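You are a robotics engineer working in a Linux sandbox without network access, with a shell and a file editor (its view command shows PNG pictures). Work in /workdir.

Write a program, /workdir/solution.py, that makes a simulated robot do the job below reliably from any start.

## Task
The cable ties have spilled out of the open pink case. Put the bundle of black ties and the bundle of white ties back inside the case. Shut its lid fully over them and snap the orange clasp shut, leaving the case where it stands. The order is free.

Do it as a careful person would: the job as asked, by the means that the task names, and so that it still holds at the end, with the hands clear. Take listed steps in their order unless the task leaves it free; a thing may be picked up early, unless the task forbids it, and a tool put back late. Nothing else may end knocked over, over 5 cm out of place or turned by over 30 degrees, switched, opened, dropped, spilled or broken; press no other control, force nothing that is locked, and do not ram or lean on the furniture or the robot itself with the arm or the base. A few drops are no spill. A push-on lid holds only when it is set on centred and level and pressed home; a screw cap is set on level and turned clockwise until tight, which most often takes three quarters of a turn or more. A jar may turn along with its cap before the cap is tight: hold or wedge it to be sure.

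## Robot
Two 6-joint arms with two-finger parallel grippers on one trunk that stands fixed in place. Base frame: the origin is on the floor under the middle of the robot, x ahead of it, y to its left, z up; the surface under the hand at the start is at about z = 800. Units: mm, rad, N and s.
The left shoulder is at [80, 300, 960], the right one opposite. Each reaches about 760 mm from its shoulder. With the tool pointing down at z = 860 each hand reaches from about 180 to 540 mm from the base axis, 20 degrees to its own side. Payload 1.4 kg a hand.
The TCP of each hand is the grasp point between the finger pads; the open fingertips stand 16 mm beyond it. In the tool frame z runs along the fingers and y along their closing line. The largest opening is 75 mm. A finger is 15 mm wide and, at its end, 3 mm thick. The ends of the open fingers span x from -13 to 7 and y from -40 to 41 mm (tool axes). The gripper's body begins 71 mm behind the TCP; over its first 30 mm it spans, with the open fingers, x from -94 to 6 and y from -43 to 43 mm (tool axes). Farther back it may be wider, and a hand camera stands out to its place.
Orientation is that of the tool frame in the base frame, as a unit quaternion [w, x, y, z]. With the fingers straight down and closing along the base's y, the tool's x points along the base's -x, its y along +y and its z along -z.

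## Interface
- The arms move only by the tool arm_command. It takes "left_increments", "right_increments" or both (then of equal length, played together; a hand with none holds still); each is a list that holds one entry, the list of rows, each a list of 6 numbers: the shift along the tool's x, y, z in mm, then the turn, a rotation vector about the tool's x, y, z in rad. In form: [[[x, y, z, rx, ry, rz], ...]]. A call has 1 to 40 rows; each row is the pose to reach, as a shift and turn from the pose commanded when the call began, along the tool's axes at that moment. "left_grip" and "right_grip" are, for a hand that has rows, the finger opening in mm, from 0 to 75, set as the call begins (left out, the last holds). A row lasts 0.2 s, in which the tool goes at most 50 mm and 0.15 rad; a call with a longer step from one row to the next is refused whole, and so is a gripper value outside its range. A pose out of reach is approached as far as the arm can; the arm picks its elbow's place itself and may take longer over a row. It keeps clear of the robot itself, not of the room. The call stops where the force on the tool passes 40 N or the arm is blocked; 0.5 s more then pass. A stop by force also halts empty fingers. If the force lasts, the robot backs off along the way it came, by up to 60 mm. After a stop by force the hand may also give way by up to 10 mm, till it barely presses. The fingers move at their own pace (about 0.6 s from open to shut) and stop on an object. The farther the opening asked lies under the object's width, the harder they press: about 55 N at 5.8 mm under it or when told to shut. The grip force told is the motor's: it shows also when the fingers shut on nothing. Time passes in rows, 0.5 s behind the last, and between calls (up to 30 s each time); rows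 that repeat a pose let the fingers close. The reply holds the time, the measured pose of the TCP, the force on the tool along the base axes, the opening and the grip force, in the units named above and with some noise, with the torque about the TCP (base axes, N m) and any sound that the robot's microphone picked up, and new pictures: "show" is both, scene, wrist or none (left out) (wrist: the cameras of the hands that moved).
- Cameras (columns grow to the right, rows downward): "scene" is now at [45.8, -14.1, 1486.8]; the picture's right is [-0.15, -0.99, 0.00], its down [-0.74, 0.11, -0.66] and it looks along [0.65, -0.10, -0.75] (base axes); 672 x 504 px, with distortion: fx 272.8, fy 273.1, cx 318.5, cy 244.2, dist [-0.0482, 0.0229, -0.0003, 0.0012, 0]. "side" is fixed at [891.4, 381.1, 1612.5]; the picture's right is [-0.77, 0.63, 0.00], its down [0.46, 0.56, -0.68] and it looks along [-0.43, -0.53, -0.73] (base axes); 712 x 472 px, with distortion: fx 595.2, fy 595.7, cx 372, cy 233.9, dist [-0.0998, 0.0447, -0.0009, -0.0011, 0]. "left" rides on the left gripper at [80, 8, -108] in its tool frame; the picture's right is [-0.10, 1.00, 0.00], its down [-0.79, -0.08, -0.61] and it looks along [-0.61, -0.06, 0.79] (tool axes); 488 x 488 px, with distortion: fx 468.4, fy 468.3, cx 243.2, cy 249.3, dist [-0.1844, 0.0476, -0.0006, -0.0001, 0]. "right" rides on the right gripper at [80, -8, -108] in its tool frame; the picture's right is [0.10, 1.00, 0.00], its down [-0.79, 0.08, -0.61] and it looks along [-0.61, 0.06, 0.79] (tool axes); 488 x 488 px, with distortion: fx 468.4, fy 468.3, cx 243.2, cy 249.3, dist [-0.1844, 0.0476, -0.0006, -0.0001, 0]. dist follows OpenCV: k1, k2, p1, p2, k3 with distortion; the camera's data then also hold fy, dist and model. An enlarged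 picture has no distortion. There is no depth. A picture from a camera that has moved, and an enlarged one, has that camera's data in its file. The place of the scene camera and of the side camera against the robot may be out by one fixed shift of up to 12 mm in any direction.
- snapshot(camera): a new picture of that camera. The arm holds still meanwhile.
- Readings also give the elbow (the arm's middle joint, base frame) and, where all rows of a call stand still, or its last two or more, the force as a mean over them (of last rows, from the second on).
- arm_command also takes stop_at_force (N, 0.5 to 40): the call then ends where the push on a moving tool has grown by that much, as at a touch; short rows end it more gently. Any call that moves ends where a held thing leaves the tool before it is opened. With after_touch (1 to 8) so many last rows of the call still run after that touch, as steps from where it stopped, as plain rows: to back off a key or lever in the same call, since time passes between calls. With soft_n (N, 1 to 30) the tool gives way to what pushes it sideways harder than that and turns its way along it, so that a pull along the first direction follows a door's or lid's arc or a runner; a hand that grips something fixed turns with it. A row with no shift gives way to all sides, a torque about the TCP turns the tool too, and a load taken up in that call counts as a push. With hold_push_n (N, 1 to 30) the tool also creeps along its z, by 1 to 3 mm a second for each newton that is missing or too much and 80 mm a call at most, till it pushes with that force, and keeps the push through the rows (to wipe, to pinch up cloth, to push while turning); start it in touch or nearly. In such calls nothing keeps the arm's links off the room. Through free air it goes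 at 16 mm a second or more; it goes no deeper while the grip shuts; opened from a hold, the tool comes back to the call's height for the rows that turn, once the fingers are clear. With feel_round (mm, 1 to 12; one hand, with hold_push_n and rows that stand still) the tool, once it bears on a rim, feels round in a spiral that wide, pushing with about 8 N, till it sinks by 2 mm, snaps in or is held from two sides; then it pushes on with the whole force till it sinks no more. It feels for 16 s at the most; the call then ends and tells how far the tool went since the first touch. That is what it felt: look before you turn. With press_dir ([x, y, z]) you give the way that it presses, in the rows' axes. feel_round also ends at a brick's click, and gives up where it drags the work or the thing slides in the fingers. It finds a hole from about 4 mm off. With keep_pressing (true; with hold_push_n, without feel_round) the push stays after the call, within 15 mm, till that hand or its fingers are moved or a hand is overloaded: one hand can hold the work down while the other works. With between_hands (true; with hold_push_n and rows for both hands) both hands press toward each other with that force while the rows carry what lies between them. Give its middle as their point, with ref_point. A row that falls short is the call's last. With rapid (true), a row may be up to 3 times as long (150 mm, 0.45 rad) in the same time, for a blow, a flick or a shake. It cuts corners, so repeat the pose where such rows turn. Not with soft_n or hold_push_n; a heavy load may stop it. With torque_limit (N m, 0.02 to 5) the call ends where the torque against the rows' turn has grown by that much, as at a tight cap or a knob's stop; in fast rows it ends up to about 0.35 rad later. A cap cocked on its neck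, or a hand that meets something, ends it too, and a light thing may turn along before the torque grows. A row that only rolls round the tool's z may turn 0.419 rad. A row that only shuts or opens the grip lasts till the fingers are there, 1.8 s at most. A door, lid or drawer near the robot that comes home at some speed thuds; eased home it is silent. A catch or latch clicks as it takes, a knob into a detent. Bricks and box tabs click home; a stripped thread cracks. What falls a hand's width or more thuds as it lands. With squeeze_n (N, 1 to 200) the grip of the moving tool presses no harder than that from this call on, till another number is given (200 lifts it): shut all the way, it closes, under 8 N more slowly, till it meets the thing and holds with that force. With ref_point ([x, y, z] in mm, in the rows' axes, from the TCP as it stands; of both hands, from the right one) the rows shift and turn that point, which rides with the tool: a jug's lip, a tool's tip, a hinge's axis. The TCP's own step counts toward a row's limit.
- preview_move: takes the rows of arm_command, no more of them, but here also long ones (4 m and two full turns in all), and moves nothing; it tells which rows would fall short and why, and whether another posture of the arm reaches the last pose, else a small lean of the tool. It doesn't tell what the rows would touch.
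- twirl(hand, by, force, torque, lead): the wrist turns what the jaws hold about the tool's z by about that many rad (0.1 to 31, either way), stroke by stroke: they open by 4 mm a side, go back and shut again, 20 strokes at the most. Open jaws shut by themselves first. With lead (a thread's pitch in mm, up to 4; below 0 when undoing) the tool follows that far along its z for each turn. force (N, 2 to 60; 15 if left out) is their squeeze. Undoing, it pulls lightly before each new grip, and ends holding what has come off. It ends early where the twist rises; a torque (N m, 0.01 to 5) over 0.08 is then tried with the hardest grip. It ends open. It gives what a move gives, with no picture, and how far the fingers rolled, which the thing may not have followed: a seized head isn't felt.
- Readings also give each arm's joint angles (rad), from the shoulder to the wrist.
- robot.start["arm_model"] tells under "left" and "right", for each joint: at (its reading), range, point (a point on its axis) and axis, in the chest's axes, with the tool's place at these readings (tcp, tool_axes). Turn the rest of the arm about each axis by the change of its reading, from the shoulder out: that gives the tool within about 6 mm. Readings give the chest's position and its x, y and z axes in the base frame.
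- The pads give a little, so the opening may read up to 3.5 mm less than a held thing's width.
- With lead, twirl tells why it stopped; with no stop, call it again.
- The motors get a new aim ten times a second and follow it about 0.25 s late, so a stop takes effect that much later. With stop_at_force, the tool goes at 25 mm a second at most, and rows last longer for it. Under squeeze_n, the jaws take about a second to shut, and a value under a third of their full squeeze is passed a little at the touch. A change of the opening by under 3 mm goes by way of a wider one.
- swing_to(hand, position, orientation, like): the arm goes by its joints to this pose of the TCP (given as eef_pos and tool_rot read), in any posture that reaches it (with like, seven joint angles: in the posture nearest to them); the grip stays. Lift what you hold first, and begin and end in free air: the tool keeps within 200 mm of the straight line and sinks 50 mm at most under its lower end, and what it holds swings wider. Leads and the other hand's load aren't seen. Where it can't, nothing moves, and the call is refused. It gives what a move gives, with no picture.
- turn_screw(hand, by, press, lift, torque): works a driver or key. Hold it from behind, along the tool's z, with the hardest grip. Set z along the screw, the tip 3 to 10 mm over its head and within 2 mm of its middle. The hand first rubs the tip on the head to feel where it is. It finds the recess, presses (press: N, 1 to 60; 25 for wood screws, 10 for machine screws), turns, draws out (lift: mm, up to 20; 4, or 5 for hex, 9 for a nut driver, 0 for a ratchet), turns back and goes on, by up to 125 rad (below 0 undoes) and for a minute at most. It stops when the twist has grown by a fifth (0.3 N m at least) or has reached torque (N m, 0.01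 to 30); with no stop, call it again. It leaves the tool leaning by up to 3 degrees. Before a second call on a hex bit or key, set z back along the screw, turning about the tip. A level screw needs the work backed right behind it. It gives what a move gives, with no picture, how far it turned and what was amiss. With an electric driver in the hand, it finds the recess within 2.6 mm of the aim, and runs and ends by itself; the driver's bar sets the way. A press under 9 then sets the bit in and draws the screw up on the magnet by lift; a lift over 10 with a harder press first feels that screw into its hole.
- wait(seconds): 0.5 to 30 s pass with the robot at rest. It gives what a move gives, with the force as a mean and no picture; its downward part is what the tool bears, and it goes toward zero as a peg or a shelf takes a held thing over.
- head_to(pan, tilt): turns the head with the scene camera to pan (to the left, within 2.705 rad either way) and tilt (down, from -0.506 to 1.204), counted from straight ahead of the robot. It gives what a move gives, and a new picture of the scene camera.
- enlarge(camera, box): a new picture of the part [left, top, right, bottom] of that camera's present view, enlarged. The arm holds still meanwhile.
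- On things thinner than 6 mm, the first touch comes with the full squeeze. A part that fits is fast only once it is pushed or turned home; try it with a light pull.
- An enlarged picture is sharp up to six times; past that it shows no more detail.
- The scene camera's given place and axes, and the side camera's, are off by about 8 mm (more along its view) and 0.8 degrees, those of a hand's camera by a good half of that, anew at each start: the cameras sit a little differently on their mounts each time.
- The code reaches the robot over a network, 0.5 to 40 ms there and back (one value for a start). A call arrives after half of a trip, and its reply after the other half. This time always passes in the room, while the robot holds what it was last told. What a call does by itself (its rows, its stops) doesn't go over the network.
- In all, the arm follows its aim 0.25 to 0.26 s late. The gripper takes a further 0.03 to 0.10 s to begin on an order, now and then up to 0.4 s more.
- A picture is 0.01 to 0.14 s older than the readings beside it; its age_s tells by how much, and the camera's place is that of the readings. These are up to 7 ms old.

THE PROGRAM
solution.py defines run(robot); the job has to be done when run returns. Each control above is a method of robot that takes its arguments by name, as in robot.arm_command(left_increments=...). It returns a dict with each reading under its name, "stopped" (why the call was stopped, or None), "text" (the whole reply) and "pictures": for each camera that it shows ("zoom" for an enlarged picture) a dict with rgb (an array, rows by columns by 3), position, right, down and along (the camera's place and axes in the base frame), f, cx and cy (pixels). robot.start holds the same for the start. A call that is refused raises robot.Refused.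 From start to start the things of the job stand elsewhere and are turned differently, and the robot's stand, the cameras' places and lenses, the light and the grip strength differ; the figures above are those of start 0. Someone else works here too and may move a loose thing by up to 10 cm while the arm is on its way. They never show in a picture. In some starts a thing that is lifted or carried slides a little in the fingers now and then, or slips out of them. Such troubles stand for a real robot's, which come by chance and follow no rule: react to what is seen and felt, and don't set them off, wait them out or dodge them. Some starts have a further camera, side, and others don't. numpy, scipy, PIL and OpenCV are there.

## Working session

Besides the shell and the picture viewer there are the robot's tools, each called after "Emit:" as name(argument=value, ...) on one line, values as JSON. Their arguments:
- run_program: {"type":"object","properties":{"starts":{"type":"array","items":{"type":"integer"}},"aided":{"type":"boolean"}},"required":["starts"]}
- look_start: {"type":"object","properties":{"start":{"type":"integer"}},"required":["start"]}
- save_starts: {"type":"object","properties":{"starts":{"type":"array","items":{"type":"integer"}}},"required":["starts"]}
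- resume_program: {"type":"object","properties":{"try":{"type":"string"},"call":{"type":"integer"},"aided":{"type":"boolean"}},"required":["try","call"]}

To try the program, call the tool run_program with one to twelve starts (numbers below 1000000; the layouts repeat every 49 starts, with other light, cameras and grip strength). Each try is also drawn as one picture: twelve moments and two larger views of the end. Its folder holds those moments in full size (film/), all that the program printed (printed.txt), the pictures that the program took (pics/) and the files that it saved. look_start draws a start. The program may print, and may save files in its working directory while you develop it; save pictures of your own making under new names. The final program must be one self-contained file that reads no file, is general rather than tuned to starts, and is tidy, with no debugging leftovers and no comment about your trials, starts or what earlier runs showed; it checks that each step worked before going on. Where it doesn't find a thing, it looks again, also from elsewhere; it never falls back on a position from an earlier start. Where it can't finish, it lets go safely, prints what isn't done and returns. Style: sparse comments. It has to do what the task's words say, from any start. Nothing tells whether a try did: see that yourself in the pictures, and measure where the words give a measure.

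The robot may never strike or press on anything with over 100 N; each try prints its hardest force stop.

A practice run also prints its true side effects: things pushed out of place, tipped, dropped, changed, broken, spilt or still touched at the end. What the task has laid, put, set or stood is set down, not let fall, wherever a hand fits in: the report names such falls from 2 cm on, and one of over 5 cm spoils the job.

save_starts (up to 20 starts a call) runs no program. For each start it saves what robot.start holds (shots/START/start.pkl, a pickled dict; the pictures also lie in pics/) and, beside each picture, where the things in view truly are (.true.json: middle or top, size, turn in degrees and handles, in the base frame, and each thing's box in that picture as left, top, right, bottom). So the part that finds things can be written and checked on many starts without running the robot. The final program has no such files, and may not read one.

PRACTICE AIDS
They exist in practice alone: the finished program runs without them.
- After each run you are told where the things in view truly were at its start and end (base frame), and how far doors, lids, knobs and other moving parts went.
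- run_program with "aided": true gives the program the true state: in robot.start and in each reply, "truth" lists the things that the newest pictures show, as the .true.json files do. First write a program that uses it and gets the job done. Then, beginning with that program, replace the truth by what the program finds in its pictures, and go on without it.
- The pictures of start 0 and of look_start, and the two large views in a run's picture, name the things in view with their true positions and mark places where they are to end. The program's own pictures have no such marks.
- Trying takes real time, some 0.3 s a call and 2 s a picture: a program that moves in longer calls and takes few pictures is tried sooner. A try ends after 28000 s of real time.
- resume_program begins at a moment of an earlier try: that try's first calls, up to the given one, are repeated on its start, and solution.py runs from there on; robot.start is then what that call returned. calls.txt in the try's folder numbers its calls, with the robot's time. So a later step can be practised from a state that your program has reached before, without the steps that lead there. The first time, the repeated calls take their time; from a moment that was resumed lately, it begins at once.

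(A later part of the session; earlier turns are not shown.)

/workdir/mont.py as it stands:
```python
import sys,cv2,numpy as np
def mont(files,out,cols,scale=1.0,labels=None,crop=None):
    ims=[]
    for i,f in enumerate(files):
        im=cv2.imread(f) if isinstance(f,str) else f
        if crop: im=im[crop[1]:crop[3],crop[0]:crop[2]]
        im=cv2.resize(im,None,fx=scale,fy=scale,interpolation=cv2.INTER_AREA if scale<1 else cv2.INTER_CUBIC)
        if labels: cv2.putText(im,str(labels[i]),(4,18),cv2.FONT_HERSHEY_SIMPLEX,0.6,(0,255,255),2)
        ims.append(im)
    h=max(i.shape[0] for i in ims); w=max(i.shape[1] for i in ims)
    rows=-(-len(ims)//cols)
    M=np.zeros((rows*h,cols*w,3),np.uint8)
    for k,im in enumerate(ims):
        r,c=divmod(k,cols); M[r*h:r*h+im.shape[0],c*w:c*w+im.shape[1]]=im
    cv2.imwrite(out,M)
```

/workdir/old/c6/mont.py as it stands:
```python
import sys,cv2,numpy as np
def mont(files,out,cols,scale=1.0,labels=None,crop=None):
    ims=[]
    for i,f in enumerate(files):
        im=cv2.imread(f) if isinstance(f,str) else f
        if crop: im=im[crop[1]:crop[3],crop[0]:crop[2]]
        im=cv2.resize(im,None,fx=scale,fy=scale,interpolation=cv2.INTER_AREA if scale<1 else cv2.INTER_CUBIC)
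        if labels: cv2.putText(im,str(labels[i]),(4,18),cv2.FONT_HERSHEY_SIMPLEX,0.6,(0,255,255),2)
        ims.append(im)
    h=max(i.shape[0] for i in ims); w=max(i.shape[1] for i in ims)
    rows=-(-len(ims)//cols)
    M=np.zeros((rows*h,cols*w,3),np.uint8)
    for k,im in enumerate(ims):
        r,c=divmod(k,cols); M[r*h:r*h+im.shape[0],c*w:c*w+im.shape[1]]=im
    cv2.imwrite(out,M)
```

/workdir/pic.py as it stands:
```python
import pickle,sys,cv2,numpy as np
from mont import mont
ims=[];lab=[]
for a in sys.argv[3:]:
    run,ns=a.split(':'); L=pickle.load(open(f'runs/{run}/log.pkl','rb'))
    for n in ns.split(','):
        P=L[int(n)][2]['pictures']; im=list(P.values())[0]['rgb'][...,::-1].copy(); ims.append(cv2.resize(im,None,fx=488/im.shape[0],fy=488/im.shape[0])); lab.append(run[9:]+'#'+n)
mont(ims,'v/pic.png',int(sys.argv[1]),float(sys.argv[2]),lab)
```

```bash
cd /workdir && cat task.py
```

```text
import copy
import numpy as np
from plan import *
from arm import *

COLOURS = ('black', 'white')
PARKED = np.array([-0.6, -0.3, 1.7, 1.3, np.pi / 2, 0])
CUBE = block((-1, 1), (-1, 1), (-1, 1))


class Stuck(Exception):
    pass


def bundle_solid(b):
    return b.p + block((-75, 75), (-16, 16), (-6, 6)) @ b.R.T


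class Job:
    def __init__(self, robot):
        self.robot = robot
        self.arms = [Arm(robot, 'right'), Arm(robot, 'left')]
        self.arms[0].mate, self.arms[1].mate = self.arms[::-1]
        self.world, self.sight = World(None, None), None
        self.refuted, self.picked = [np.zeros(3)], []

    def travel(self, arm, p, R, grip=None):
        for other in self.arms:
            if other is not arm and self.world.other is None:
                self.park(other)
        q, room = arm.model.inverse(p, R)
        arm.trim = np.zeros(6)
        return room > -0.1 and arm.follow(plan_way(self.world, arm, q, max(arm.gap, grip or 0)), grip=grip)

    def approach(self, arm, above, p, R, grip=None, check=None):
        """Comes to p by way of a pose in free air, and stops once on the way to take out the arm's miss."""
        if not self.travel(arm, above, R, grip) or check and not check(arm):
            return False
        for spot, pace, tries in ((p + 12 * unit(above - p), 12, 3), (p, 4, 1)):
            if not arm.line(spot, R, pace=pace) or not arm.settle(tries):
                return False
        return True

    def park(self, arm):
        """While the room is not known yet, the hand rises before it swings aside."""
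        if np.abs(arm.aim - PARKED).max() > 0.01:
            arm.follow(plan_way(self.world, arm, PARKED, arm.gap) if self.world.room else [np.r_[arm.aim[0], PARKED[1:]], PARKED])

    def cheapest(self, plan, *args):
        """The arm whose plan costs least; one that has not been used yet has to be clearly better."""
        best = None
        for arm in sorted(self.arms, key=lambda a: -a.looks):
            if best is None or best[2] > 9:
                x, cost = plan(self.world, arm, *args)
                if best is None or cost + 4 < best[2]:
                    best = arm, x, cost
        log(plan.__name__, best[0].side, best[1] if plan is not plan_look else '', round(best[2], 1))
        return best

    def choose(self, plan, *args):
        """Like cheapest, but planned with an arm that has been calibrated."""
        while (best := self.cheapest(plan, *args))[0].looks < 2:
            self.calibrate(best[0])
        return best

    def survey(self):
        """With both arms out of the way, finds the case, the bundles and the obstacles in the head camera."""
        for arm in self.arms:
            self.park(arm)
        for pan in (-0.05, 0.3, -0.4):
            wide = View(self.robot.head_to(pan=pan, tilt=0.95)['pictures']['scene'])
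            corners = wide.pixels(block((230, 860), (-340, 330), (TABLE,)) @ turn(2, pan + 0.05).T)
            box = np.r_[np.maximum(corners.min(0), 0), np.minimum(corners.max(0), wide.size - 1)].astype(int)
            raw = View(self.robot.enlarge(camera='scene', box=box.tolist())['pictures']['zoom'])
            known = self.sight is not None and pan == -0.05
            fit = self.find_case(raw.moved(*self.sight) if known else raw, (0, 0) if known else (0.012, 9))
            if fit:
                break
        else:
            raise Stuck('the case was not found')
        sight = fit.view.R @ raw.R.T, fit.view.p - raw.p
        self.sight = self.sight or sight
        world, view, wide = self.world, fit.view, wide.moved(*sight)
        world.case = fit.case

        def allowed(spots):
            unchecked = np.linalg.norm(spots[..., None, :] - self.refuted, axis=-1).min(-1) > 40
            return (spots[..., 0] > 230) & unchecked & ~fit.case.covers(spots)

        for colour in COLOURS:
            b = find_bundle(view, fit.case, colour, np.array([540.0, 0.0]), 330, allowed)
            log('survey', colour, b.p, round(b.score, 2))
            world.bundles.pop(colour, None)
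            if b.score > (0.65 if colour in world.packed else 0.55):
                world.note(colour, b)
        wide.hide(world.case.pink() + world.case.orange() + [bundle_solid(b) for b in world.bundles.values()], 7)
        world.room = Room(wide)

    def find_case(self, view, camera):
        last = self.world.case
        if last:
            fit = Fit(view, last, camera, (20, 0.1, 0.15, 0.3), (15, 5, 1.2))
            if fit.good and fit.share > 0.75:
                return fit
        lids = [Case.LID_OPEN] + ([0.0, 0.9] if last else [])
        fits = [Fit(view, guess, camera, (30, 0.3, 0.2, 0.3), (15, 5, 1.2)) for guess in guess_cases(view, lids)[:3]]
        return max((f for f in fits if f.good), key=lambda f: f.length * f.share, default=None)

    def picture(self, arm):
        """The hand camera's view as read, and as the arm's model places it with the hand's own parts left out."""
        arm.rest()
        raw = View(self.robot.snapshot(camera=arm.side)['pictures'][arm.side])
        if arm.looks < 2:
            arm.learn_mount(raw)
        view = arm.placed(raw, arm.errors)
        balls, radii = arm_balls(arm, arm.q, arm.gap, arm.held)
        solids = np.split((balls[:FINGERS, None] + CUBE * radii[:FINGERS, None, None] * 0.6).reshape(-1, 3), 2)
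        if arm.held is not None:
            solids.append((balls[-len(arm.held):, None] + 8 * CUBE).reshape(-1, 3))
        view.hide(solids, 5)
        raw.hidden = view.hidden
        return raw, view

    def look_at_case(self, arm, points, hint=None, distance=270, slack=8):
        """Finds the case anew with the hand's camera, which also calibrates that arm. Gives the fit, or None."""
        pose, _ = plan_look(self.world, arm, self.world.case.world(points), hint, distance, 0 if arm.looks else 25)
        if not self.travel(arm, *pose, grip=OPEN if arm.held is None else None):
            return None
        raw, view = self.picture(arm)
        fit = Fit(view, self.world.case, (0.06, 15), (0, 0, 0.1, 0.3))
        case = arm.learn_case(raw, fit, slack) if fit.good else None
        log('look case', fit.length, round(fit.share, 2), case and (case.p - self.world.case.p).round(1), np.degrees([fit.case.lid, fit.case.clasp]).round(1), 'gaze', view.R[2, 2].round(2))
        if case is None:
            return None
        self.world.case, fit.view = case, arm.placed(raw, arm.errors)
        return fit

    def case_in_place(self, arm):
        view = self.picture(arm)[1]
        inside = view.covered(self.world.case.pink())
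        wrong = (view.blue & inside | view.pink & ~inside)[~view.hidden].sum()
        log('in place', (wrong / (view.blue | view.pink)[~view.hidden].sum()).round(3))
        return wrong < 0.15 * (view.blue | view.pink)[~view.hidden].sum()

    def calibrate(self, arm):
        for roll in (0, 0.9, -0.9, 0.4):
            if arm.looks < 2:
                hint = aimed(arm, self.world.case.p, 0.4, 0, roll)
                if not self.look_at_case(arm, block((-70, 70), (-30, 30), (45,)), hint, 310, 1.5):
                    self.survey()
        if arm.looks < 2:
            raise Stuck('the hand camera does not find the case')

    def look_for(self, arm, colour, points, hint=None, distance=250):
        """A weak match may be partly hidden, and gets a second look aimed right at it."""
        for _ in range(2):
            pose, _ = plan_look(self.world, arm, points, hint, distance)
            if not self.travel(arm, *pose, grip=OPEN):
                break
            b = find_bundle(self.picture(arm)[1], self.world.case, colour, points.mean(0), 120)
            log('look for', colour, (b.p - points.mean(0)).round(1), round(b.score, 2))
            if b.score > 0.55:
                return b
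            if b.score < 0.3:
                break
            points, hint, distance = b.points(), None, 250
        return None

    def confirm(self, arm, colour, hint):
        """Looks at the bundle from near by; True if it lies about where it was thought to."""
        old = self.world.bundles[colour]
        new = self.look_for(arm, colour, old.points(), hint)
        if new is None:
            self.refuted.append(self.world.bundles.pop(colour).p)
            return False
        if new.R[:, 0] @ old.R[:, 0] < 0:
            new = Bundle(new.p, new.yaw + np.pi, -new.pitch)
        self.world.note(colour, new)
        return colour in self.world.bundles and np.linalg.norm(new.p - old.p) < 25 and apart(new.R, old.R) < 0.2

    def look_inside(self):
        """Notes which bundles lie in the case, or partly in it."""
        world, points, seen = self.world, block((-65, 0, 65), (-35, 35), (12,)), []
        for _ in range(2):
            arm = self.choose(plan_look, world.case.world(points), None, 290)[0]
            fit = self.look_at_case(arm, points, None, 290)
            if fit:
                for colour in COLOURS:
                    b = find_bundle(fit.view, world.case, colour, world.case.p, 100, world.case.covers)
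                    log('inside', colour, world.case.local(b.p).round(1), round(np.degrees(wrap(2 * (b.yaw - world.case.yaw))) / 2), round(b.score, 2), SPY[0].bundle(colour))
                    if b.score > 0.3:
                        world.note(colour, b)
                        seen.append(world.case.local(b.p))
                # One bundle may hide the other.
                world.packed = {c: b for c, b in world.packed.items() if any(np.linalg.norm(b.p - p) < 35 for p in seen)}
                return
            self.survey()

    def seek(self, colour):
        world = self.world
        self.survey()
        if not world.knows(colour):
            self.look_inside()
        around = world.case.world([(0, 150, 6), (0, -130, 6), (190, 0, 6), (-170, 0, 6)])
        for spot in [*self.picked[-1:], *around, *self.refuted[1:], *block((620, 400), (0, 200, -150), (TABLE + 6,))]:
            if world.knows(colour):
                return
            points = spot + block((-40, 40), (-40, 40), (0,))
            arm, _, cost = self.cheapest(plan_look, points, None, 320)
            if cost < 60:
                self.calibrate(arm)
                found = self.look_for(arm, colour, points, None, 320)
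                if found:
                    world.note(colour, found)
        if not world.knows(colour):
            raise Stuck(f'the {colour} bundle was not found')

    def pick(self, arm, colour, x):
        """Grips the bundle and lifts it. Gives its middle and axes in the tool."""
        p, R, middle, axes = grasp(self.world.bundles.pop(colour), x)
        self.picked.append(p + R @ middle)
        above = p + 60 * backward(R)
        if self.approach(arm, above, p, R, PICK_GAP):
            # Leaning fingers rise off the table as they close, so the hand sinks with them.
            arm.line(p - (1.5 + 16 * abs(x[2])) * UP, R, pace=3, grip=DROP_GAP)
            arm.grip(0)
            log('gripped', arm.gap, (arm.pose()[0] - p).round(1))
            if 7 < arm.gap < 34:
                arm.held, arm.source = middle + BUNDLE_POINTS @ axes.T, (above, p, R)
            else:
                arm.grip(DROP_GAP)
        if not arm.line(above, R, pace=20):
            arm.lift()
        return middle, axes

    def release(self, arm):
        p, R = arm.pose(arm.aim)
        arm.held = None
        arm.grip(max(DROP_GAP, arm.gap + 12))
        arm.follow(arm.model.inverse(np.array([p - 14 * R[:, 2], p - 14 * R[:, 2] + 50 * UP]), R)[0], pace=15)

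    def put_back(self, arm):
        if arm.holds():
            self.approach(arm, *arm.source)
            self.release(arm)

    def move(self, arm, colour, x):
        x = plan_move(self.world, arm, colour, x)[0]
        self.pick(arm, colour, x)
        p, R = grasp(moved_to(x), x)[:2]
        arm.source = p + 60 * backward(R), p, R
        self.put_back(arm)

    def draw(self, arm, colour, x):
        p, R = drag(arm, self.world.bundles[colour], plan_drag(self.world, arm, colour, x)[0])[:2]
        if self.travel(arm, p[0], R, grip=0) and arm.line(p[1], R, pace=10):
            arm.settle()
            arm.follow(arm.model.inverse(p[2:], R)[0], pace=8)
        arm.line(arm.pose()[0] + 50 * backward(R))

    def bring_nearer(self, colour, now):
        """Sets or drags the bundle to a place from which it is clearly easier to carry. False if there is none."""
        arm, x, cost = self.choose(plan_move, colour)
        R, goal, action = grasp(self.world.bundles[colour], x)[1], moved_to(x), self.move
        if cost > 12 and (pull := self.choose(plan_drag, colour))[2] < cost:
            arm, x, cost = pull
            _, R, middles, yaws, _ = drag(arm, self.world.bundles[colour], x)
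            goal, action = Bundle(middles[-1], yaws[-1]), self.draw
        after = copy.copy(self.world)
        after.bundles = {**after.bundles, colour: goal}
        later = min(plan_carry(after, a, colour)[1] for a in self.arms)
        log('after', action.__name__, goal.p, later)
        if cost > 60 or later > 0.7 * now - 4:
            return False
        if self.confirm(arm, colour, R):
            action(arm, colour, x)
            self.survey()
        return True

    def carry(self, arm, colour, x):
        world = self.world
        middle, axes = self.pick(arm, colour, x)
        for _ in range(3):
            if arm.holds() and not self.look_at_case(arm, block((-70, 70), (-30, 30), (45,)), lay(world.case, middle, axes, x[6:])[1]):
                self.survey()
            if arm.holds():
                y, cost = search(LAYS, lambda y: lay_cost(world, arm, colour, middle, axes, y), 600, 10, x[6:])
                log('lay', y, cost, SPY[0].in_hand(arm, colour, middle, axes))
                p, R = lay(world.case, middle, axes, y)
                if cost < 40 and self.approach(arm, p + 55 * UP, p, R, check=self.case_in_place) and arm.holds():
                    log('release', arm.gap, (arm.pose()[0] - p).round(1), SPY[0].in_hand(arm, colour, middle, axes))
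                    self.release(arm)
                    return self.look_inside()
                arm.lift()
        self.put_back(arm)

    def stow(self, colour):
        world = self.world
        for _ in range(10):
            if not world.knows(colour):
                self.seek(colour)
            if colour in world.packed:
                return
            arm, x, cost = self.choose(plan_carry, colour)
            if cost > 21 and self.bring_nearer(colour, cost):
                continue
            if cost > 55:
                raise Stuck(f'the {colour} bundle is out of reach')
            if self.confirm(arm, colour, grasp(world.bundles[colour], x)[1]):
                x, exact = plan_carry(world, arm, colour, x)
                log('exact', x, round(exact, 1))
                if exact < max(cost, 19) + 3:
                    self.carry(arm, colour, x)
        raise Stuck(f'the {colour} bundle is not in the case')

    def stow_all(self):
        for _ in range(3):
            for colour in COLOURS:
                self.stow(colour)
            self.survey()
            if len(self.world.packed) == len(COLOURS):
                return
        raise Stuck('the bundles do not stay in the case')

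    def shut_lid(self):
        world = self.world
        for _ in range(4):
            arm, x, _ = self.choose(plan_lid)
            p, R, _ = lid_sweep(arm, world.case, x)
            if self.travel(arm, p[0], R[0], grip=0):
                q = arm.model.inverse(p, R)[0]
                if arm.follow(q[1:2], pace=15) and arm.follow(q[2:-1], pace=7) and arm.follow(q[-1:], pace=3):
                    arm.line(p[-1] - 4 * UP, pace=2)
                    world.case.lid = 0.0
                arm.lift()
            self.survey()
            log('lid', np.degrees(world.case.lid), SPY[0].state())
            if world.case.lid < 0.04:
                return
        raise Stuck('the lid is not shut')

    def press_on_lid(self, arm, y):
        p, R = hold(arm, self.world.case, y)
        return (self.approach(arm, p[0], p[1] + 3 * UP, R, 0)
                and any(arm.press(depth) and np.linalg.norm(arm.miss()) > 15 for depth in (23, 8)))

    def slide(self, goal):
        world = self.world
        for _ in range(3):
            shift = goal - world.case.p
            log('slide', shift.round(1), SPY[0].state())
            if abs(shift @ world.case.R[:, 0]) < 9:
                break
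            arm, x, cost = self.choose(plan_shove, shift)
            if cost > 45:
                break
            p, R, gained, _ = shove(arm, world.case, shift, x)
            if self.approach(arm, p[0], p[1], R, 0) and arm.follow(arm.model.inverse(p[2:], R)[0], pace=5):
                world.case = world.case.changed([*gained[:2], 0, 0, 0])
            arm.line(arm.pose()[0] + 40 * backward(R))
            self.survey()

    def clasp_shut(self, arm, hint):
        """Looks at the clasp from near by, and from other sides if it is hidden."""
        case = self.world.case
        points = np.r_[block((50,), (-35, 35), (50,)), block((104,), (-14, 14), (52,)), [case.local(case.on_clasp(CLASP_END))]]
        for roll, distance in ((0, 220), (0.8, 280), (-0.8, 280)):
            fit = self.look_at_case(arm, points, turn(2, roll) @ hint, distance)
            log('clasp', fit and np.degrees(fit.cov[10, 10] ** 0.5).round(2), np.degrees(self.world.case.clasp), SPY[0].state())
            if fit and fit.cov[10, 10] < 0.1 ** 2:
                return fit.case.clasp < 0.04
        return False

    def work_clasp(self, tried):
        """One hand holds the case down while the other draws the clasp up."""
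        world = self.world
        while True:
            cost, worker, holder, y = plan_clasp(world, self.arms, tried)
            log('share', round(cost), worker.side, y)
            new = [arm for arm in (worker, holder) if arm and arm.looks < 2]
            if not new:
                break
            for arm in new:
                self.calibrate(arm)
        tried.append(worker)
        R = hook(worker, world.case, plan_hook(world, worker)[0])[1]
        if holder:
            if not self.press_on_lid(holder, y):
                holder.lift()
                return
            world.other = swept(holder, holder.q, 0)
        place, before, side, slipped = world.case.p, np.inf, 0, []
        for _ in range(7):
            # The last stroke starts from nearly shut, and so presses the clasp home.
            if self.clasp_shut(worker, R[0]) and before < 0.25:
                break
            if world.case.clasp > before - 0.15:
                slipped.append(side)
            sliding = np.linalg.norm(world.case.p - place) > 20 and world.case.clasp > 0.3
            if len(slipped) > 2 or sliding or holder and np.linalg.norm(holder.miss()) < 5:
                break
            x, cost = plan_hook(world, worker, slipped)
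            before, side = world.case.clasp, x[4]
            p, R, _, over = hook(worker, world.case, x)
            log('hook', x, round(cost), over)
            if self.approach(worker, p[0], p[1], R[0], 0):
                worker.trim = np.zeros(6)
                if worker.follow(worker.model.inverse(p[2:], R)[0], pace=3):
                    world.case.clasp = 0.0
            worker.line(worker.pose()[0] + 40 * backward(R[0]))
        self.park(worker)
        world.other = None
        if holder:
            holder.lift()

    def shut_clasp(self):
        """Where no arm reaches round the clasp, the case is drawn nearer for it and put back afterwards."""
        world, tried, leeway = self.world, [], 20
        home = world.case.p
        for _ in range(4):
            shift = plan_shift(world, self.arms, tried)
            if shift.any():
                tried, leeway = [], 0
                self.slide(world.case.p + shift)
            self.work_clasp(tried)
            self.survey()
            log('clasp in survey', np.degrees(world.case.clasp), SPY[0].state())
            if world.case.clasp < 0.06:
                break
        if np.linalg.norm(world.case.p - home) > leeway:
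            self.slide(home)
        if world.case.clasp > 0.06 or world.case.lid > 0.04:
            raise Stuck('the clasp is not shut over the lid')

    def let_go(self):
        for arm in self.arms:
            self.put_back(arm)
            if np.abs(arm.aim - PARKED).max() > 0.01:
                arm.lift()


def main(robot):
    job = Job(robot)
    steps = {'finding the things': job.survey, 'putting the bundles in': job.stow_all,
             'shutting the lid': job.shut_lid, 'shutting the clasp': job.shut_clasp}
    try:
        for name in list(steps):
            steps[name]()
            del steps[name]
    except (Stuck, robot.Refused) as reason:
        print(f'Stopped: {reason}. Not done: {", ".join(steps)}.')
        job.let_go()
```

```bash
cd /workdir && cat kin.py arm.py
```

```text
import copy
import numpy as np
from scipy.spatial.transform import Rotation as Rot

TABLE = 800.0
UP = np.array([0.0, 0.0, 1.0])
DOWN_TOOL = np.diag([-1.0, 1.0, -1.0])
JOINTS = [0, 1, 3, 4, 5, 6]


def rot(v):
    return Rot.from_rotvec(np.reshape(v, (-1, 3))).as_matrix().reshape(*np.shape(v), 3)


def turn(axis, angle):
    return rot(np.multiply.outer(angle, np.eye(3)[axis]))


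def rotvec(R):
    return Rot.from_matrix(R).as_rotvec()


def unit(v):
    v = np.asarray(v, float)
    return v / np.maximum(np.linalg.norm(v, axis=-1, keepdims=True), 1e-9)


def wrap(a):
    return (a + np.pi) % (2 * np.pi) - np.pi


def dot(a, b):
    return (a * b).sum(-1)


class Kinematics:
    """Closed-form kinematics of one arm, with its lengths taken from the robot's own model."""

    def __init__(self, start, side):
        m = start['arm_model'][side]
        pts = np.array(m['point'], float)[JOINTS] + start['chest position']
        axes = unit(np.array(m['axis'], float)[JOINTS])
        at = np.array(m['at'])[JOINTS]
        self.low, self.high = np.array(m['range'])[JOINTS].T
        self.sign = np.sign(axes[0, 2])
        self.base = np.r_[pts[0, :2], pts[1, 2]]
        self.shoulder = np.linalg.norm(pts[1, :2] - pts[0, :2])
        self.upper, self.fore = np.linalg.norm(np.diff(pts[1:4], axis=0), axis=1)
        wrist = pts[5] + axes[5] * dot(pts[4] - pts[5], axes[5])
        self.link = np.linalg.norm(wrist - pts[3])
        self.wrist = np.array(m['tool_axes']) @ (wrist - m['tcp'] - start['chest position'])
        self.bend = at[2] - np.arccos(dot(unit(pts[2] - pts[1]), unit(pts[3] - pts[2])))
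        self.offset = np.zeros(6)

    def adjusted(self, x):
        other = copy.copy(self)
        other.offset, other.upper, other.fore, other.base = x[:6], self.upper + x[6], self.fore + x[7], self.base + x[8:11]
        return other

    def forward(self, q):
        """TCP, tool axes, and the elbow, forearm end and wrist points."""
        q = q + self.offset
        az = self.sign * q[..., 0]
        out = np.stack([np.cos(az), np.sin(az), 0 * az], -1)
        n = np.cross(UP, out)

        def way(pitch):
            return out * np.sin(pitch)[..., None] + UP * np.cos(pitch)[..., None]

        elbow = self.base + self.shoulder * out + self.upper * way(q[..., 1])
        end = elbow + self.fore * way(q[..., 1] + q[..., 2] - self.bend)
        link = way(q[..., 1] + q[..., 2] + q[..., 3])
        wrist = end + self.link * link
        swing = (self.sign * (q[..., 4] - np.pi / 2))[..., None]
        roll = (self.sign * q[..., 5])[..., None]
        z = link * np.cos(swing) - n * np.sin(swing)
        x0 = np.cross(n, link)
        x = x0 * np.cos(roll) + np.cross(z, x0) * np.sin(roll)
        R = np.stack([x, np.cross(z, x), z], -1)
        return wrist - R @ self.wrist, R, np.stack([elbow, end, wrist], -2)

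    def inverse(self, p, R):
        """Joint angles, and the room (rad) left to the nearest limit; below 0 is out of reach."""
        w = p + R @ self.wrist - self.base
        az = np.arctan2(w[..., 1], w[..., 0])
        out = np.stack([np.cos(az), np.sin(az), 0 * az], -1)
        n = np.cross(UP, out)
        x, z = np.broadcast_to(R[..., 0], w.shape), np.broadcast_to(R[..., 2], w.shape)
        side = np.clip(dot(z, n), -1, 1)
        link = unit(z - n * side[..., None])
        x0 = np.cross(n, link)
        roll = np.arctan2(dot(x, np.cross(z, x0)), dot(x, x0))
        end = w - self.link * link
        r, h = dot(end, out) - self.shoulder, end[..., 2]
        c = (r * r + h * h - self.upper ** 2 - self.fore ** 2) / (2 * self.upper * self.fore)
        elbow = np.arccos(np.clip(c, -1, 1))
        q2 = np.arctan2(r, h) - np.arctan2(self.fore * np.sin(elbow), self.upper + self.fore * np.cos(elbow))
        q3 = elbow + self.bend
        q4 = wrap(np.arctan2(dot(link, out), link[..., 2]) - q2 - q3)
        q = np.stack([self.sign * az, q2, q3, q4, np.pi / 2 - self.sign * np.arcsin(side), self.sign * roll], -1)
        q = q - self.offset
        room = np.minimum(q - self.low, self.high - q).min(-1) - 0.05
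        return q, np.minimum(room, np.where(c < 1, elbow - max(self.offset[2], 0), 1 - c) - 0.33)
import numpy as np
from vision import *


def between(a, b, shift, turn):
    """Poses on the straight way from pose a to pose b, without a."""
    d, w = b[0] - a[0], rotvec(a[1].T @ b[1])
    n = int(np.ceil(max(1, np.linalg.norm(d) / shift, np.linalg.norm(w) / turn)))
    t = np.arange(1, n + 1)[:, None] / n
    return a[0] + t * d, a[1] @ rot(t * w)


class Arm:
    """One arm. Its model takes joint readings to poses over the table; its camera keeps that model calibrated."""
    PLAY = np.radians([0.18, 0.62, 0.45, 0.33, 0.22, 0.26])
    GIVE = np.array([1, 1, 1, 2.5, 5, 5])
    # Joint offsets, two link lengths, the shoulder's place, the camera's turn and shift on its mount.
    SPREAD = np.r_[np.radians([1.5, 1.5, 1.5, 3.5, 1.5, 3]), 4, 4, 15, 15, 3, [0.005] * 3, [4] * 3]
    DRIFT = np.r_[np.radians([0, 0.05, 0.05, 0.15, 0.1, 0.1]), 0, 0, 0.3, 0.3, 0.8, [0] * 6]

    def __init__(self, robot, side):
        self.robot, self.side = robot, side
        self.model = self.nominal = Kinematics(robot.start, side)
        self.errors, self.cov, self.looks = np.zeros(17), np.diag(self.SPREAD ** 2), 0
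        self.take(robot.start)
        self.restart()
        self.held = self.source = self.mate = None

    def take(self, reply):
        self.reply = reply
        self.q = np.array(reply[self.side + '_joint angles'])[JOINTS]
        self.read = self.nominal.forward(self.q)[:2]
        self.gap = reply[self.side + '_finger_gap']

    def restart(self):
        self.aim, self.sent, self.lead, self.trim = self.q, self.q, np.zeros(6), np.zeros(6)

    def pose(self, q=None):
        return self.model.forward(self.q if q is None else q)[:2]

    def steps(self, a, b, shift, turn):
        """Joint vectors from a to b, without a, between which the tool moves no more than shift and turn."""
        p, R, _ = self.nominal.forward(np.linspace(a, b, 9))
        shifts = np.linalg.norm(np.diff(p, axis=0), axis=1) / shift
        turns = np.linalg.norm(rotvec(R[:-1].swapaxes(1, 2) @ R[1:]), axis=1) / turn
        return np.linspace(a, b, 1 + int(np.ceil(8 * max(*shifts, *turns, 0.01))))[1:]

    def send(self, qs, grip=None, **options):
        """Plays joint vectors as rows. False where the arm was stopped on the way."""
        qs = np.concatenate([self.steps(a, b, 47, 0.14) for a, b in zip([self.sent, *qs], qs)])
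        for part in np.split(qs, range(40, len(qs), 40)):
            (p0, R0, _), (p, R, _) = self.nominal.forward(self.sent), self.nominal.forward(part)
            call = dict(options, **{self.side + '_increments': [np.c_[(p - p0) @ R0, rotvec(R0.T @ R)].tolist()]})
            if grip is not None:
                call[self.side + '_grip'] = grip
            self.take(self.robot.arm_command(**call))
            self.sent = part[-1]
            if self.reply['stopped']:
                self.mate.take(self.reply)
                self.mate.restart()
            if self.reply['stopped'] or any('out of reach' in key for key in self.reply):
                self.restart()
                return False
        return True

    def follow(self, path, pace=34, **options):
        """Goes through joint vectors, each joint sent a little ahead to make up for its friction."""
        rows = []
        for q in path:
            for step in self.steps(self.aim, q, pace, min(pace / 200, 0.11)):
                self.lead = np.clip(self.lead + np.clip(2.3 * (step - self.aim), -self.PLAY, self.PLAY), -self.PLAY, self.PLAY)
                self.aim = step
                rows.append(step + self.lead + self.trim)
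        return self.send(rows, **options)

    def line(self, p, R=None, **options):
        here = self.pose(self.aim)
        q, room = self.model.inverse(*between(here, (p, here[1] if R is None else R), 36, 0.11))
        return room.min() > -0.1 and self.follow(q, **options)

    def miss(self):
        return self.pose(self.aim)[0] - self.pose()[0]

    def jacobian(self):
        return (self.pose(self.q + 1e-3 * np.eye(6))[0] - self.pose()[0]) / 1e-3

    def press(self, depth):
        """Aims that much farther in the way that the joints give, so that the push goes straight down."""
        J = self.jacobian()
        give = self.GIVE * J[:, 2]
        return self.follow([self.aim - depth * give / np.linalg.norm(give @ J)], pace=3)

    def correct(self, gain):
        """Trims the next commands by the smallest joint changes that would cancel the TCP's present miss."""
        J = self.jacobian()
        change = gain * J @ np.linalg.solve(J.T @ J + 900 * np.eye(3), np.clip(self.miss(), -7, 7))
        self.trim = np.clip(self.trim + change, -0.02, 0.02)
        self.lead = np.clip(self.lead + 1.5 * change, -self.PLAY, self.PLAY)

    def settle(self, tries=3):
        """Takes out the arm's miss. False where it is so large that something must be in the way."""
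        for _ in range(tries):
            if 1.8 < np.linalg.norm(self.miss()) < 18:
                self.correct(0.6)
                self.follow([self.aim])
        return np.linalg.norm(self.miss()) < 10

    def lift(self, height=50):
        """Raises the hand; at the edge of its reach it also draws it in."""
        p, R = self.pose()
        inward = unit((self.model.base - p) * [1, 1, 0])
        for draw in (0, 0.2, 0.5, 1):
            goal = p + height * (UP + draw * inward)
            if self.model.inverse(goal, R)[1] > -0.1:
                return self.line(goal, R, pace=25)
        return False

    def rest(self):
        """The hand goes on swinging in the joints' play after the motors have stopped."""
        self.take(self.robot.wait(seconds=1))

    def holds(self):
        if self.held is not None and self.reply['stopped']:
            self.rest()
        if self.gap < 4:
            self.held = None
        return self.held is not None

    def grip(self, gap):
        self.follow([self.aim] * 2, grip=gap)

    def placed(self, view, errors):
        """The hand camera's view, moved to where the model says the camera is."""
        p, R, _ = self.nominal.adjusted(errors).forward(self.q)
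        place = p + R @ (self.read[1].T @ (view.p - self.read[0]) + errors[14:])
        return view.moved(R @ rot(errors[11:14]) @ self.read[1].T, place - view.p)

    def update(self, residual, slack=()):
        """Kalman step on the model's errors and on further offsets with spread slack. Gives a surprise score,
        those offsets, and a function that adopts the result."""
        root = np.linalg.cholesky(self.cov + np.diag(self.DRIFT ** 2))
        u, cov = solve(lambda u: residual(self.errors + root @ u[:17], u[17:] * slack), np.ones(17 + len(slack)))
        errors = self.errors + root @ u[:17]

        def adopt():
            self.errors, self.cov, self.model = errors, root @ cov[:17, :17] @ root.T, self.nominal.adjusted(errors)

        return dot(u, u) + (residual(errors, u[17:] * slack) ** 2).sum(), u[17:] * slack, adopt

    def learn_mount(self, view):
        seen = fingertips(view, *self.read, self.gap) if self.gap > 60 else None
        if seen is not None:
            tips = (FINGER_RIM[2] + [0, self.gap / 2, 0]) * [[1, -1, 1], [1, 1, 1]]

            def residual(errors, _):
                (p, R, _), camera = self.nominal.adjusted(errors).forward(self.q), self.placed(view, errors)
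                c = (p + tips @ R.T - camera.p) @ camera.R
                return ((c[:, :2] / c[:, 2:] - seen) * view.K[0, 0]).ravel() / 1.5

            surprise, _, adopt = self.update(residual)
            if surprise < 20:
                adopt()

    def learn_case(self, view, fit, slack):
        """Matches the model to a fit of the case in this hand's picture; gives the case where it then stands."""
        white = np.linalg.inv(np.linalg.cholesky(fit.cov[:6, :6] * 6))

        def residual(errors, x):
            camera, case = self.placed(view, errors), fit.case.changed(np.r_[x, 0, 0])
            return white @ np.r_[rotvec(fit.case.R @ case.R.T @ camera.R @ fit.view.R.T),
                                 fit.case.world(case.local(camera.p)) - fit.view.p]

        for spread in (slack, 60):
            surprise, x, adopt = self.update(residual, np.array([1, 1, 0.005]) * spread)
            if surprise < 40:
                adopt()
                self.looks += 1
                return fit.case.changed(np.r_[x, 0, 0])
        return None
```

```bash
cd /workdir && cat plan.py
```

```text
import numpy as np
from world import *

TIP = np.array([2.3, 0.0, 16.0])
LENS, GAZE = np.array([80.0, 0.0, -108.0]), unit([-0.61, 0, 0.79])
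FINGER_EDGES = np.array([[(x, 2.7 * s, 16), (root, 6.5 * s, -5)] for x, root in ((-3, -21.9), (7.7, 7.7)) for s in (-1, 1)])
BUNDLE_POINTS = block((-66, -33, 0, 33, 66), (-9, 9), (0,))
OPEN, PICK_GAP, DROP_GAP = 75, 46, 36
CLASP_END = (108.1, 0, 47.3)
MIDWAY = np.array([430.0, 0.0, TABLE + 6])
LEVERS = np.array([450, 450, 350, 200, 150, 100])


def apply(R, v):
    return (R @ np.asarray(v, float)[..., None])[..., 0]


def flipped(R):
    return np.swapaxes(R, -1, -2)


def along(p, way, distances):
    return p[..., None, :] + np.array(distances)[:, None] * way[..., None, :]


def backward(R):
    return unit(UP - R[..., 2])


def aimed(arm, p, tilt, swing, roll):
    """Tool axes tilted away from the arm's shoulder, swung to the side and rolled."""
    d = p - arm.model.base
    return turn(2, np.arctan2(d[..., 1], d[..., 0])) @ turn(1, -tilt) @ turn(0, swing) @ DOWN_TOOL @ turn(2, roll)


def apart(R, other):
    return np.arccos(np.clip(((R * other).sum((-1, -2)) - 1) / 2, -1, 1))


def plan_look(world, arm, points, hint=None, distance=240, margin=0):
    """A pose from which the hand's camera has the points in open view, turned much like hint."""
    middle = points.mean(0)
    hint = aimed(arm, middle, 0.3, 0, 0) if hint is None else hint
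    gap = OPEN if arm.held is None else arm.gap
    hand = hand_balls(arm.side, gap)[:-3] - [*LENS, 0]

    def pose(x):
        R = aimed(arm, middle, *x.T[:3])
        return middle - apply(R, LENS + x[:, 3:4] * unit(GAZE + np.c_[x[:, 4:], 0 * x[:, 0]])), R

    def cost(x):
        p, R = pose(x)
        sight = points - (p + R @ LENS)[:, None]
        line = points[:, None] - np.linspace(0.06, 0.9, 16)[:, None] * sight[:, :, None]
        body, lid, _ = case_distances(world.case, line)
        blocked = np.minimum(body + 4, lid).min(-1) < 3
        if world.other is not None:
            blocked |= world.from_other(line).min(-1) < 0
        rays = unit(sight @ R)
        blocked |= (np.linalg.norm(np.cross(rays[:, :, None], hand[:, :3]), axis=-1) < hand[:, 3] + 5).any(-1) | (rays @ GAZE < 0.9)
        return (strain(world.shortfall(arm, p[:, None], R[:, None], gap) + 12 + margin) + 40 * blocked.mean(-1)
                + 4 * apart(R, hint) + np.abs(x[:, 3:] - [distance, 0, 0]) @ [0.04, 14, 14] + 30 * np.maximum((R @ GAZE)[:, 2] + 0.8, 0))

    x, c = search([(-0.4, 1.1), (-0.7, 0.7), (-1.9, 1.9), (185, 420), (-0.3, 0.25), (-0.25, 0.25)], cost, 700, 25)
    return [v[0] for v in pose(x[None])], c


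def plan_way(world, arm, goal, gap):
    """Joint vectors that lead round everything to goal. Only near its ends may the way be as tight as they are."""
    ends = np.array([arm.aim, goal])
    tight = world.crowding(arm, ends, gap)

    def excess(q):
        away = np.linalg.norm((q[..., None, :] - ends) * LEVERS, axis=-1)
        return np.maximum(world.crowding(arm, q, gap) - np.maximum((tight + 2 - 0.2 * away).max(-1), -30), 0)

    def corners(x):
        x = x.reshape(-1, 2, 5)
        vias = ends + x[..., 4:] * (ends[::-1] - ends) + np.pad(x[..., :4], ((0, 0), (0, 0), (0, 2)))
        low = np.maximum(arm.model.low + 0.1, [-9, -9, 0.3, -9, -9, -9])
        return np.insert(np.clip(vias, low, arm.model.high - 0.1), [0, 2], ends, axis=1)

    def cost(x):
        way = corners(x)
        legs = np.diff(way, axis=1)
        lengths = np.linalg.norm(legs * LEVERS, axis=-1)
        q = way[:, :3, None] + np.linspace(0.125, 1, 8)[:, None] * legs[:, :, None]
        return ((1 + (excess(q) ** 2).mean(-1) / 15) * lengths).sum(1)

    if not excess(np.linspace(arm.aim, goal, 40)).any():
        return [goal]
    spans = [(-0.4, 0.4), (-0.8, 0.2), (-0.6, 0.9), (-0.7, 0.7), (0, 0.5)]
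    return corners(search(2 * spans, cost, 150, seed=2 * [0, -0.2, 0, 0, 0], batch=80)[0])[0, 1:]


GRASPS = [(-56, 56), (-1, 1), (-0.25, 0.25), (-0.45, 0.45), (-6, 6), (0, 1)]
LAYS = [(-14, 14), (-32, 32), (0, 20), (-0.3, 0.3), (-0.15, 0.15), (-0.95, 0.95), (0, 1)]


def grasp(bundle, x):
    """Tool pose on a bundle, and the bundle's middle and axes in the tool once it is gripped."""
    offset, tilt, lean, skew, aside, flip = x.T[:6]
    A = bundle.R @ turn(2, skew)
    R = A @ turn(0, lean) @ turn(1, tilt) @ turn(2, np.pi * (flip > 0.5)) @ DOWN_TOOL
    spot, normal = bundle.p + apply(bundle.R, np.stack([offset, aside, 0 * aside], -1)), bundle.R[..., 2]
    p = spot + (np.abs(apply(flipped(R), normal)) @ [5.4, PICK_GAP / 2, 0] - 5)[..., None] * normal - R @ TIP
    return p, R, apply(flipped(R), spot - offset[..., None] * A[..., 0] - p), flipped(R) @ A


def grasp_cost(world, arm, colour, x, bundle=None):
    p, R, middle, axes = grasp(bundle or world.bundles[colour], x)
    held = middle[:, None, None] + BUNDLE_POINTS[::2, :1] * axes[:, None, None, :, 0]
    lack = world.shortfall(arm, along(p, backward(R), [0, 13, 32, 60]), R[:, None], PICK_GAP, held=held, skip=colour)
    at_end = np.maximum(np.abs(x[:, :4]) @ [1, 0, 0, 15] - 48, 0)
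    return strain(lack + 3) + np.abs(x[:, :5]) @ [0.06, 3, 18, 8, 0.6] + 0.6 * at_end, middle, axes


def lay(case, middle, axes, x):
    """Tool pose that holds a bundle just over the floor of the case."""
    ahead, across, height, yaw, pitch, roll, flip = x.T
    R = turn(2, case.yaw + yaw + np.pi * (flip > 0.5)) @ turn(1, pitch) @ turn(0, roll) @ flipped(axes)
    rise = 12.5 + height + 12 * np.abs(np.sin(roll)) + 66 * np.abs(pitch)
    return case.world(np.stack([ahead, across, rise], -1)) - apply(R, middle), R


def lay_cost(world, arm, colour, middle, axes, x):
    p, R = lay(world.case, middle, axes, x)
    held = np.broadcast_to((middle[..., None, :] + BUNDLE_POINTS @ flipped(axes))[..., None, :, :], (len(x), 1, 10, 3))
    lack = world.shortfall(arm, along(p, UP, [0, 22, 55]), R[:, None], DROP_GAP, held=held, skip=colour)
    return strain(lack) + np.abs(x[:, :6]) @ [0.15, 0, 0.4, 4, 25, 4] + 0.12 * np.abs(np.abs(x[:, 1]) - 21)


def plan_carry(world, arm, colour, seed=None):
    def cost(x):
        c, middle, axes = grasp_cost(world, arm, colour, x)
        return c + lay_cost(world, arm, colour, middle, axes, x[:, 6:])

    return search(GRASPS + LAYS, cost, 2000 if seed is None else 300, 11, seed)


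def remoteness(world, middles):
    hemmed = np.maximum(70 - world.clearance(along(middles, UP, [30, 80, 130])).min(1), 0)
    return 0.2 * hemmed + 0.1 * np.linalg.norm(middles - MIDWAY, axis=1)


def moved_to(x):
    return Bundle(MIDWAY + x[..., 6:8] @ np.eye(2, 3), x[..., 8])


def plan_move(world, arm, colour, seed=None):
    """A grasp, and a free place on the table to set the bundle down for a better one."""
    others = [b.points() for c, b in world.bundles.items() if c != colour]

    def cost(x):
        new = moved_to(x)
        points = new.p[:, None] + BUNDLE_POINTS @ flipped(new.R)
        near = np.min([world.clearance(points), *[np.linalg.norm(points - p, axis=-1) for b in others for p in b]], (0, 2))
        return (grasp_cost(world, arm, colour, x)[0] + 0.3 * grasp_cost(world, arm, colour, x, new)[0]
                + np.maximum(35 - near, 0) + 0.5 * remoteness(world, new.p))

    return search(GRASPS + [(-100, 120), (-180, 180), (-3.2, 3.2)], cost, 2000 if seed is None else 300, 15, seed)


def drag(arm, bundle, x):
    """Poses that hook the closed fingers over a bundle and draw it along. Also gives, for steps on the way, the
    bundle's middle, its yaw, and its angle to the pull."""
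    offset, heading, length, tilt, swing, roll = x.T
    spot = bundle.p + offset[..., None] * bundle.R[:, 0]
    home = (MIDWAY - bundle.p)[:2]
    heading = heading + np.arctan2(home[1], home[0])
    way = turn(2, heading)[..., 0]
    steps = length[..., None] * np.array([0, 0.33, 0.67, 1])
    # The dragged point leads and the rest swings in behind it like a trailer.
    angle = wrap(bundle.yaw + np.pi * (offset < 0) - heading)[..., None]
    angles = 2 * np.arctan(np.tan(angle / 2) * np.exp(-steps * (np.abs(offset) / (offset ** 2 + 50 ** 2))[..., None]))
    yaws = heading[..., None] + angles
    spots = spot[..., None, :] + steps[..., None] * way[..., None, :]
    middles = spots - np.abs(offset)[..., None, None] * turn(2, yaws)[..., 0]
    R = aimed(arm, bundle.p, tilt, swing, roll)
    low = 5.4 * np.abs(R[..., 2, 0]) + 2.7 * np.abs(R[..., 2, 1])
    lead = 8 + 10 * np.clip(-dot(R[..., 2], way) / -R[..., 2, 2], 0, 1.4)
    tips = spots - lead[..., None, None] * way[..., None, :] + (low - 4)[..., None, None] * UP
    start = tips[..., :1, :] - 6 * way[..., None, :]
    tips = np.concatenate([start + 50 * backward(R)[..., None, :], start, tips[..., 1:, :]], -2)
    return tips - (R @ TIP)[..., None, :], R, middles, yaws, angles


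def plan_drag(world, arm, colour, seed=None):
    def cost(x):
        p, R, middles, yaws, angles = drag(arm, world.bundles[colour], x)
        lack = world.shortfall(arm, p, R[:, None], 0, skip=colour)
        rub = world.clearance(middles[:, 1:, None] + BUNDLE_POINTS @ turn(2, -yaws[:, 1:])).min((1, 2))
        slip = np.maximum(0.75 - np.abs(np.sin(angles)), 0) @ [120, 15, 15, 15]
        return (strain(lack) + 0.8 * np.maximum(10 - rub, 0) + slip + remoteness(world, middles[:, -1])
                + np.abs(x[:, [0, 3, 4]]) @ [0.03, 4, 3])

    return search([(-55, 55), (-2.3, 2.3), (40, 190), (0, 1.05), (-0.6, 0.6), (-1.9, 1.9)], cost, 2000, 20, seed)


def bearing(frame, R, depth):
    """Sets the fingers against a face that looks along frame's x, depth below its top edge. Gives the TCP's offset
    from that edge, the way off the contact, and how far the fingers lean over the edge and so bear on it instead."""
    A = flipped(frame) @ R
    tips, roots = np.moveaxis(FINGER_EDGES @ flipped(A)[..., None, :, :], -2, 0)
    down = np.concatenate([tips - roots, A[..., None, :, 2]], -2)
    over = np.maximum(np.arctan2(down[..., 0], -down[..., 2]), 0)
    aside = 0.5 * down[..., 1] / np.maximum(np.hypot(down[..., 0], down[..., 2]), np.abs(down[..., 1]))
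    offsets = np.asarray(depth)[..., None, None] * np.stack([np.sin(over), aside, -np.cos(over)], -1)[..., :4, :] - tips
    off = turn(1, -over[..., 4])[..., 0]
    first = np.exp(dot(offsets, off[..., None, :]))
    first /= first.sum(-1, keepdims=True)
    return apply(frame, (first[..., None] * offsets).sum(-2)), apply(frame, off), dot(first, over[..., :4])


def lid_sweep(arm, case, x):
    """Poses that come down behind the lid and carry it shut with the closed fingers, and the lid's angles."""
    ahead, depth, tilt, tilt_end, swing, roll = x.T[..., None]
    share = np.r_[1, 1, np.linspace(1, 0, 10)]
    angles = case.lid * share
    R = aimed(arm, case.p, tilt_end + (tilt - tilt_end) * share, swing, roll)
    axes = case.R @ turn(0, -angles)
    offset, off, _ = bearing(axes[..., [2, 0, 1]] * [1, -1, -1], R, depth)
    p = case.world(Case.HINGE) + axes @ [0, -114.5, 8.6] + ahead[..., None] * case.R[:, 0] + offset
    p[..., :2, :] += 28 * off[..., :2, :]
    p[..., 0, :] += 45 * backward(R[..., 0, :, :])
    return p, R, angles


def plan_lid(world, arm):
    def cost(x):
        p, R, angles = lid_sweep(arm, world.case, x)
        lack = np.maximum(world.shortfall(arm, p[:, :2], R[:, :2], 0),
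                          world.shortfall(arm, p[:, 2::3], R[:, 2::3], 0, touch='lid', lid=angles[2::3, None]))
        return strain(lack) + np.abs(x - [0, 24, 0.1, 0.1, 0, 0]) @ [0, 0.2, 5, 4, 4, 1] + 0.15 * np.abs(np.abs(x[:, 0]) - 45)

    return search([(-80, 80), (10, 35), (-0.4, 1.2), (-0.4, 1.1), (-0.8, 0.8), (-1.9, 1.9)], cost, 2000, 12)


def hook(arm, case, x):
    """Poses that get the closed fingers behind the clasp, round its end or one side, and carry it shut.
    Also gives its angles on the way and the fingers' lean."""
    depth, tilt, swing, roll, side, spare = x.T[..., None]
    side = np.round(side)
    angles = case.clasp * np.r_[1, 1, np.linspace(1, 0, 7), 0]
    frames = case.R @ turn(1, angles) @ turn(0, side * np.pi / 2)
    R = aimed(arm, case.world(Case.PIVOT), tilt, swing, roll)
    offset, off, over = bearing(frames, R, depth)
    edge = CLASP_END - np.stack([0 * side, 12.7 * side, 8 * side ** 2], -1)
    # Fingers that lean far over the clasp meet its lip before its outer edge.
    p = case.on_clasp(edge, angles) + offset + 9.3 * np.maximum(-dot(off, frames[..., 0]), 0)[..., None] * off
    p += np.outer([0, 0, *np.linspace(-3, -7, 7), 0], case.R[:, 0])
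    p[..., :2, :] += (spare + depth * np.maximum(-R[..., 2] @ case.R[:, 0], 0))[..., None] * case.R[:, 0]
    p += (side * [-9, -9, *[4] * 7, 0])[..., None] * case.R[:, 1]
    p[..., 0, :] += 40 * backward(R[..., 0, :, :])
    p[..., -1, :] += 8 * off[..., -1, :]
    return p, R, angles, over[..., 0]


def plan_hook(world, arm, slipped=()):
    def cost(x):
        p, R, angles, over = hook(arm, world.case, x)
        lack = np.maximum(world.shortfall(arm, p[:, :1], R, 0),
                          world.shortfall(arm, p[:, [1, 3, 5, 8]], R, 0, touch='clasp', clasp=angles[[1, 3, 5, 8], None]) - 3)
        low = TABLE + 1.5 - (p[:, 1, 2] + (R[:, 0, 2] @ FINGER_EDGES.reshape(-1, 3).T).min(-1))
        askew = np.abs(R[:, 0, :, 2] @ world.case.R[:, 1]) * np.maximum(over - 1.2, 0)
        # Fingers that point at the case push with their tips, too near the pivot.
        pointing = np.maximum(-R[:, 0, :, 2] @ world.case.R[:, 0] - 0.25, 0)
        return (strain(lack) + 3 * np.maximum(low, 0) + 8 * np.maximum(over - 0.8, 0) + 160 * np.maximum(over - 1.97, 0)
                + 25 * askew + 7 * pointing + np.abs(x - [12, 0.2, 0, 0, 0, 11]) @ [1.2, 1, 2, 0.3, 0, 0.4]
                + 3 * (np.abs(x[:, 4]) > 0.5) + 8 * (np.round(x[:, 4:5]) == np.round(slipped)).sum(1))

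    return search([(3, 12), (-0.9, 1.1), (-1.1, 1.1), (-1.9, 1.9), (-1.2, 1.2), (7, 11)], cost, 3000, 10)


def hold(arm, case, x):
    """Poses over and on the shut lid, for the closed fingers to hold the case down."""
    ahead, across, tilt, swing, roll = x.T
    R = aimed(arm, case.p, tilt, swing, roll)
    rise = TIP[2] * R[..., 2, 2] + TIP[0] * R[..., 2, 0] - (R[..., 2, :] @ FINGER_EDGES[:, 0].T).min(-1)
    return along(case.world(np.stack([ahead, across, 44.6 + rise], -1)) - R @ TIP, UP, [45, 0]), R


def plan_hold(world, arm):
    def cost(x):
        p, R = hold(arm, world.case, x)
        return strain(world.shortfall(arm, p, R[:, None], 0, touch='lid')) + np.abs(x - [-30, 0, 0, 0, 0]) @ [0.02, 0.08, 3, 3, 0.3]

    return search([(-78, 50), (-38, 38), (-0.5, 1.2), (-0.9, 0.9), (-1.9, 1.9)], cost, 1200)


def shove(arm, case, shift, x):
    """Poses that push the shut case by one end, in line with its middle; the shift they give, and the fingers' lean."""
    across, depth, tilt, swing, roll = x.T
    frame = case.R @ turn(2, np.pi * (shift @ case.R[:, 0] > 0))
    R = aimed(arm, case.p, tilt, swing, roll)
    offset, _, over = bearing(frame, R, depth)
    lever = 96.5 * frame[:, 0] + across[..., None] * frame[:, 1]
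    gained = unit(lever) * dot(unit(lever), shift)[..., None]
    p, off = case.p + lever + 44.6 * UP + offset, 10 * frame[:, 0]
    return np.stack([p + off + 40 * backward(R), p + off, p, p + gained, p + gained + off], -2), R, gained, over


def plan_shove(world, arm, shift):
    beyond = World(world.room, world.case.changed([*3 * shift[:2], 0, 0, 0]))

    def cost(x):
        p, R, gained, over = shove(arm, world.case, shift, x)
        lack = np.maximum(world.shortfall(arm, p[:, :3], R[:, None], 0, touch='lid body'),
                          beyond.shortfall(arm, p[:, 3:], R[:, None], 0, touch='lid body'))
        return (strain(lack) + 0.4 * np.linalg.norm(shift - gained, axis=1) + 3 * over + 40 * np.maximum(over - 0.9, 0)
                + np.abs(x[:, 1:] - [20, 0.1, 0, 0]) @ [0.6, 1, 2, 0.3])

    return search([(-42, 42), (8, 20), (-0.5, 1.1), (-0.9, 0.9), (-1.9, 1.9)], cost, 1200)


def plan_clasp(world, arms, tried=()):
    """The cost of shutting the clasp, the arm that hooks it, and the one that holds the case down, with its plan."""
    options = []
    for worker, holder in (arms, arms[::-1]):
        x, cost = plan_hook(world, worker)
        p, R, _, over = hook(worker, world.case, x)
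        toll = 12 * tried.count(worker)
        options.append((toll + cost + 25 + 60 * max(over - 0.8, 0), worker, None, None))
        if toll + cost < min(o[0] for o in options):
            y, more = plan_hold(world.beside(worker, p[[0, 1, -2]], R), holder)
            options.append((toll + cost + more, worker, holder, y))
            if more > 12:
                y, more = plan_hold(world, holder)
                cost = plan_hook(world.beside(holder, *hold(holder, world.case, y)), worker)[1]
                options.append((toll + cost + more, worker, holder, y))
    return min(options, key=lambda o: o[0])


def plan_shift(world, arms, tried):
    """The least pull on the case, beside its clasp, that brings the clasp well within reach and can be undone."""
    home, best = world.case, (plan_clasp(world, arms, tried)[0], np.zeros(3))
    for distance in (25, 45):
        toll = 10 + 0.3 * distance
        for across in (-36, 36):
            shift = distance * home.R @ unit([-96.5, across, 0])
            moved = World(world.room, home.changed([*shift[:2], 0, 0, 0]))
            rim = [world.room.distance(c.world(block((-95, 0, 95), (-55, 55), (8,)))).min() for c in (moved.case, home)]
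            if toll + 18 < best[0] and rim[0] > min(rim[1], 12) - 1:
                pull, push = [min(plan_shove(w, arm, s)[1] for arm in arms) for w, s in ((world, shift), (moved, -shift))]
                if push < 45:
                    best = min(best, (toll + 0.5 * pull + plan_clasp(moved, arms)[0], shift), key=lambda o: o[0])
    return best[1]
```

```bash
cd /workdir && python3 pic.py 2 1 042_start44:37,43,49,55
```

```text
(no output)
```

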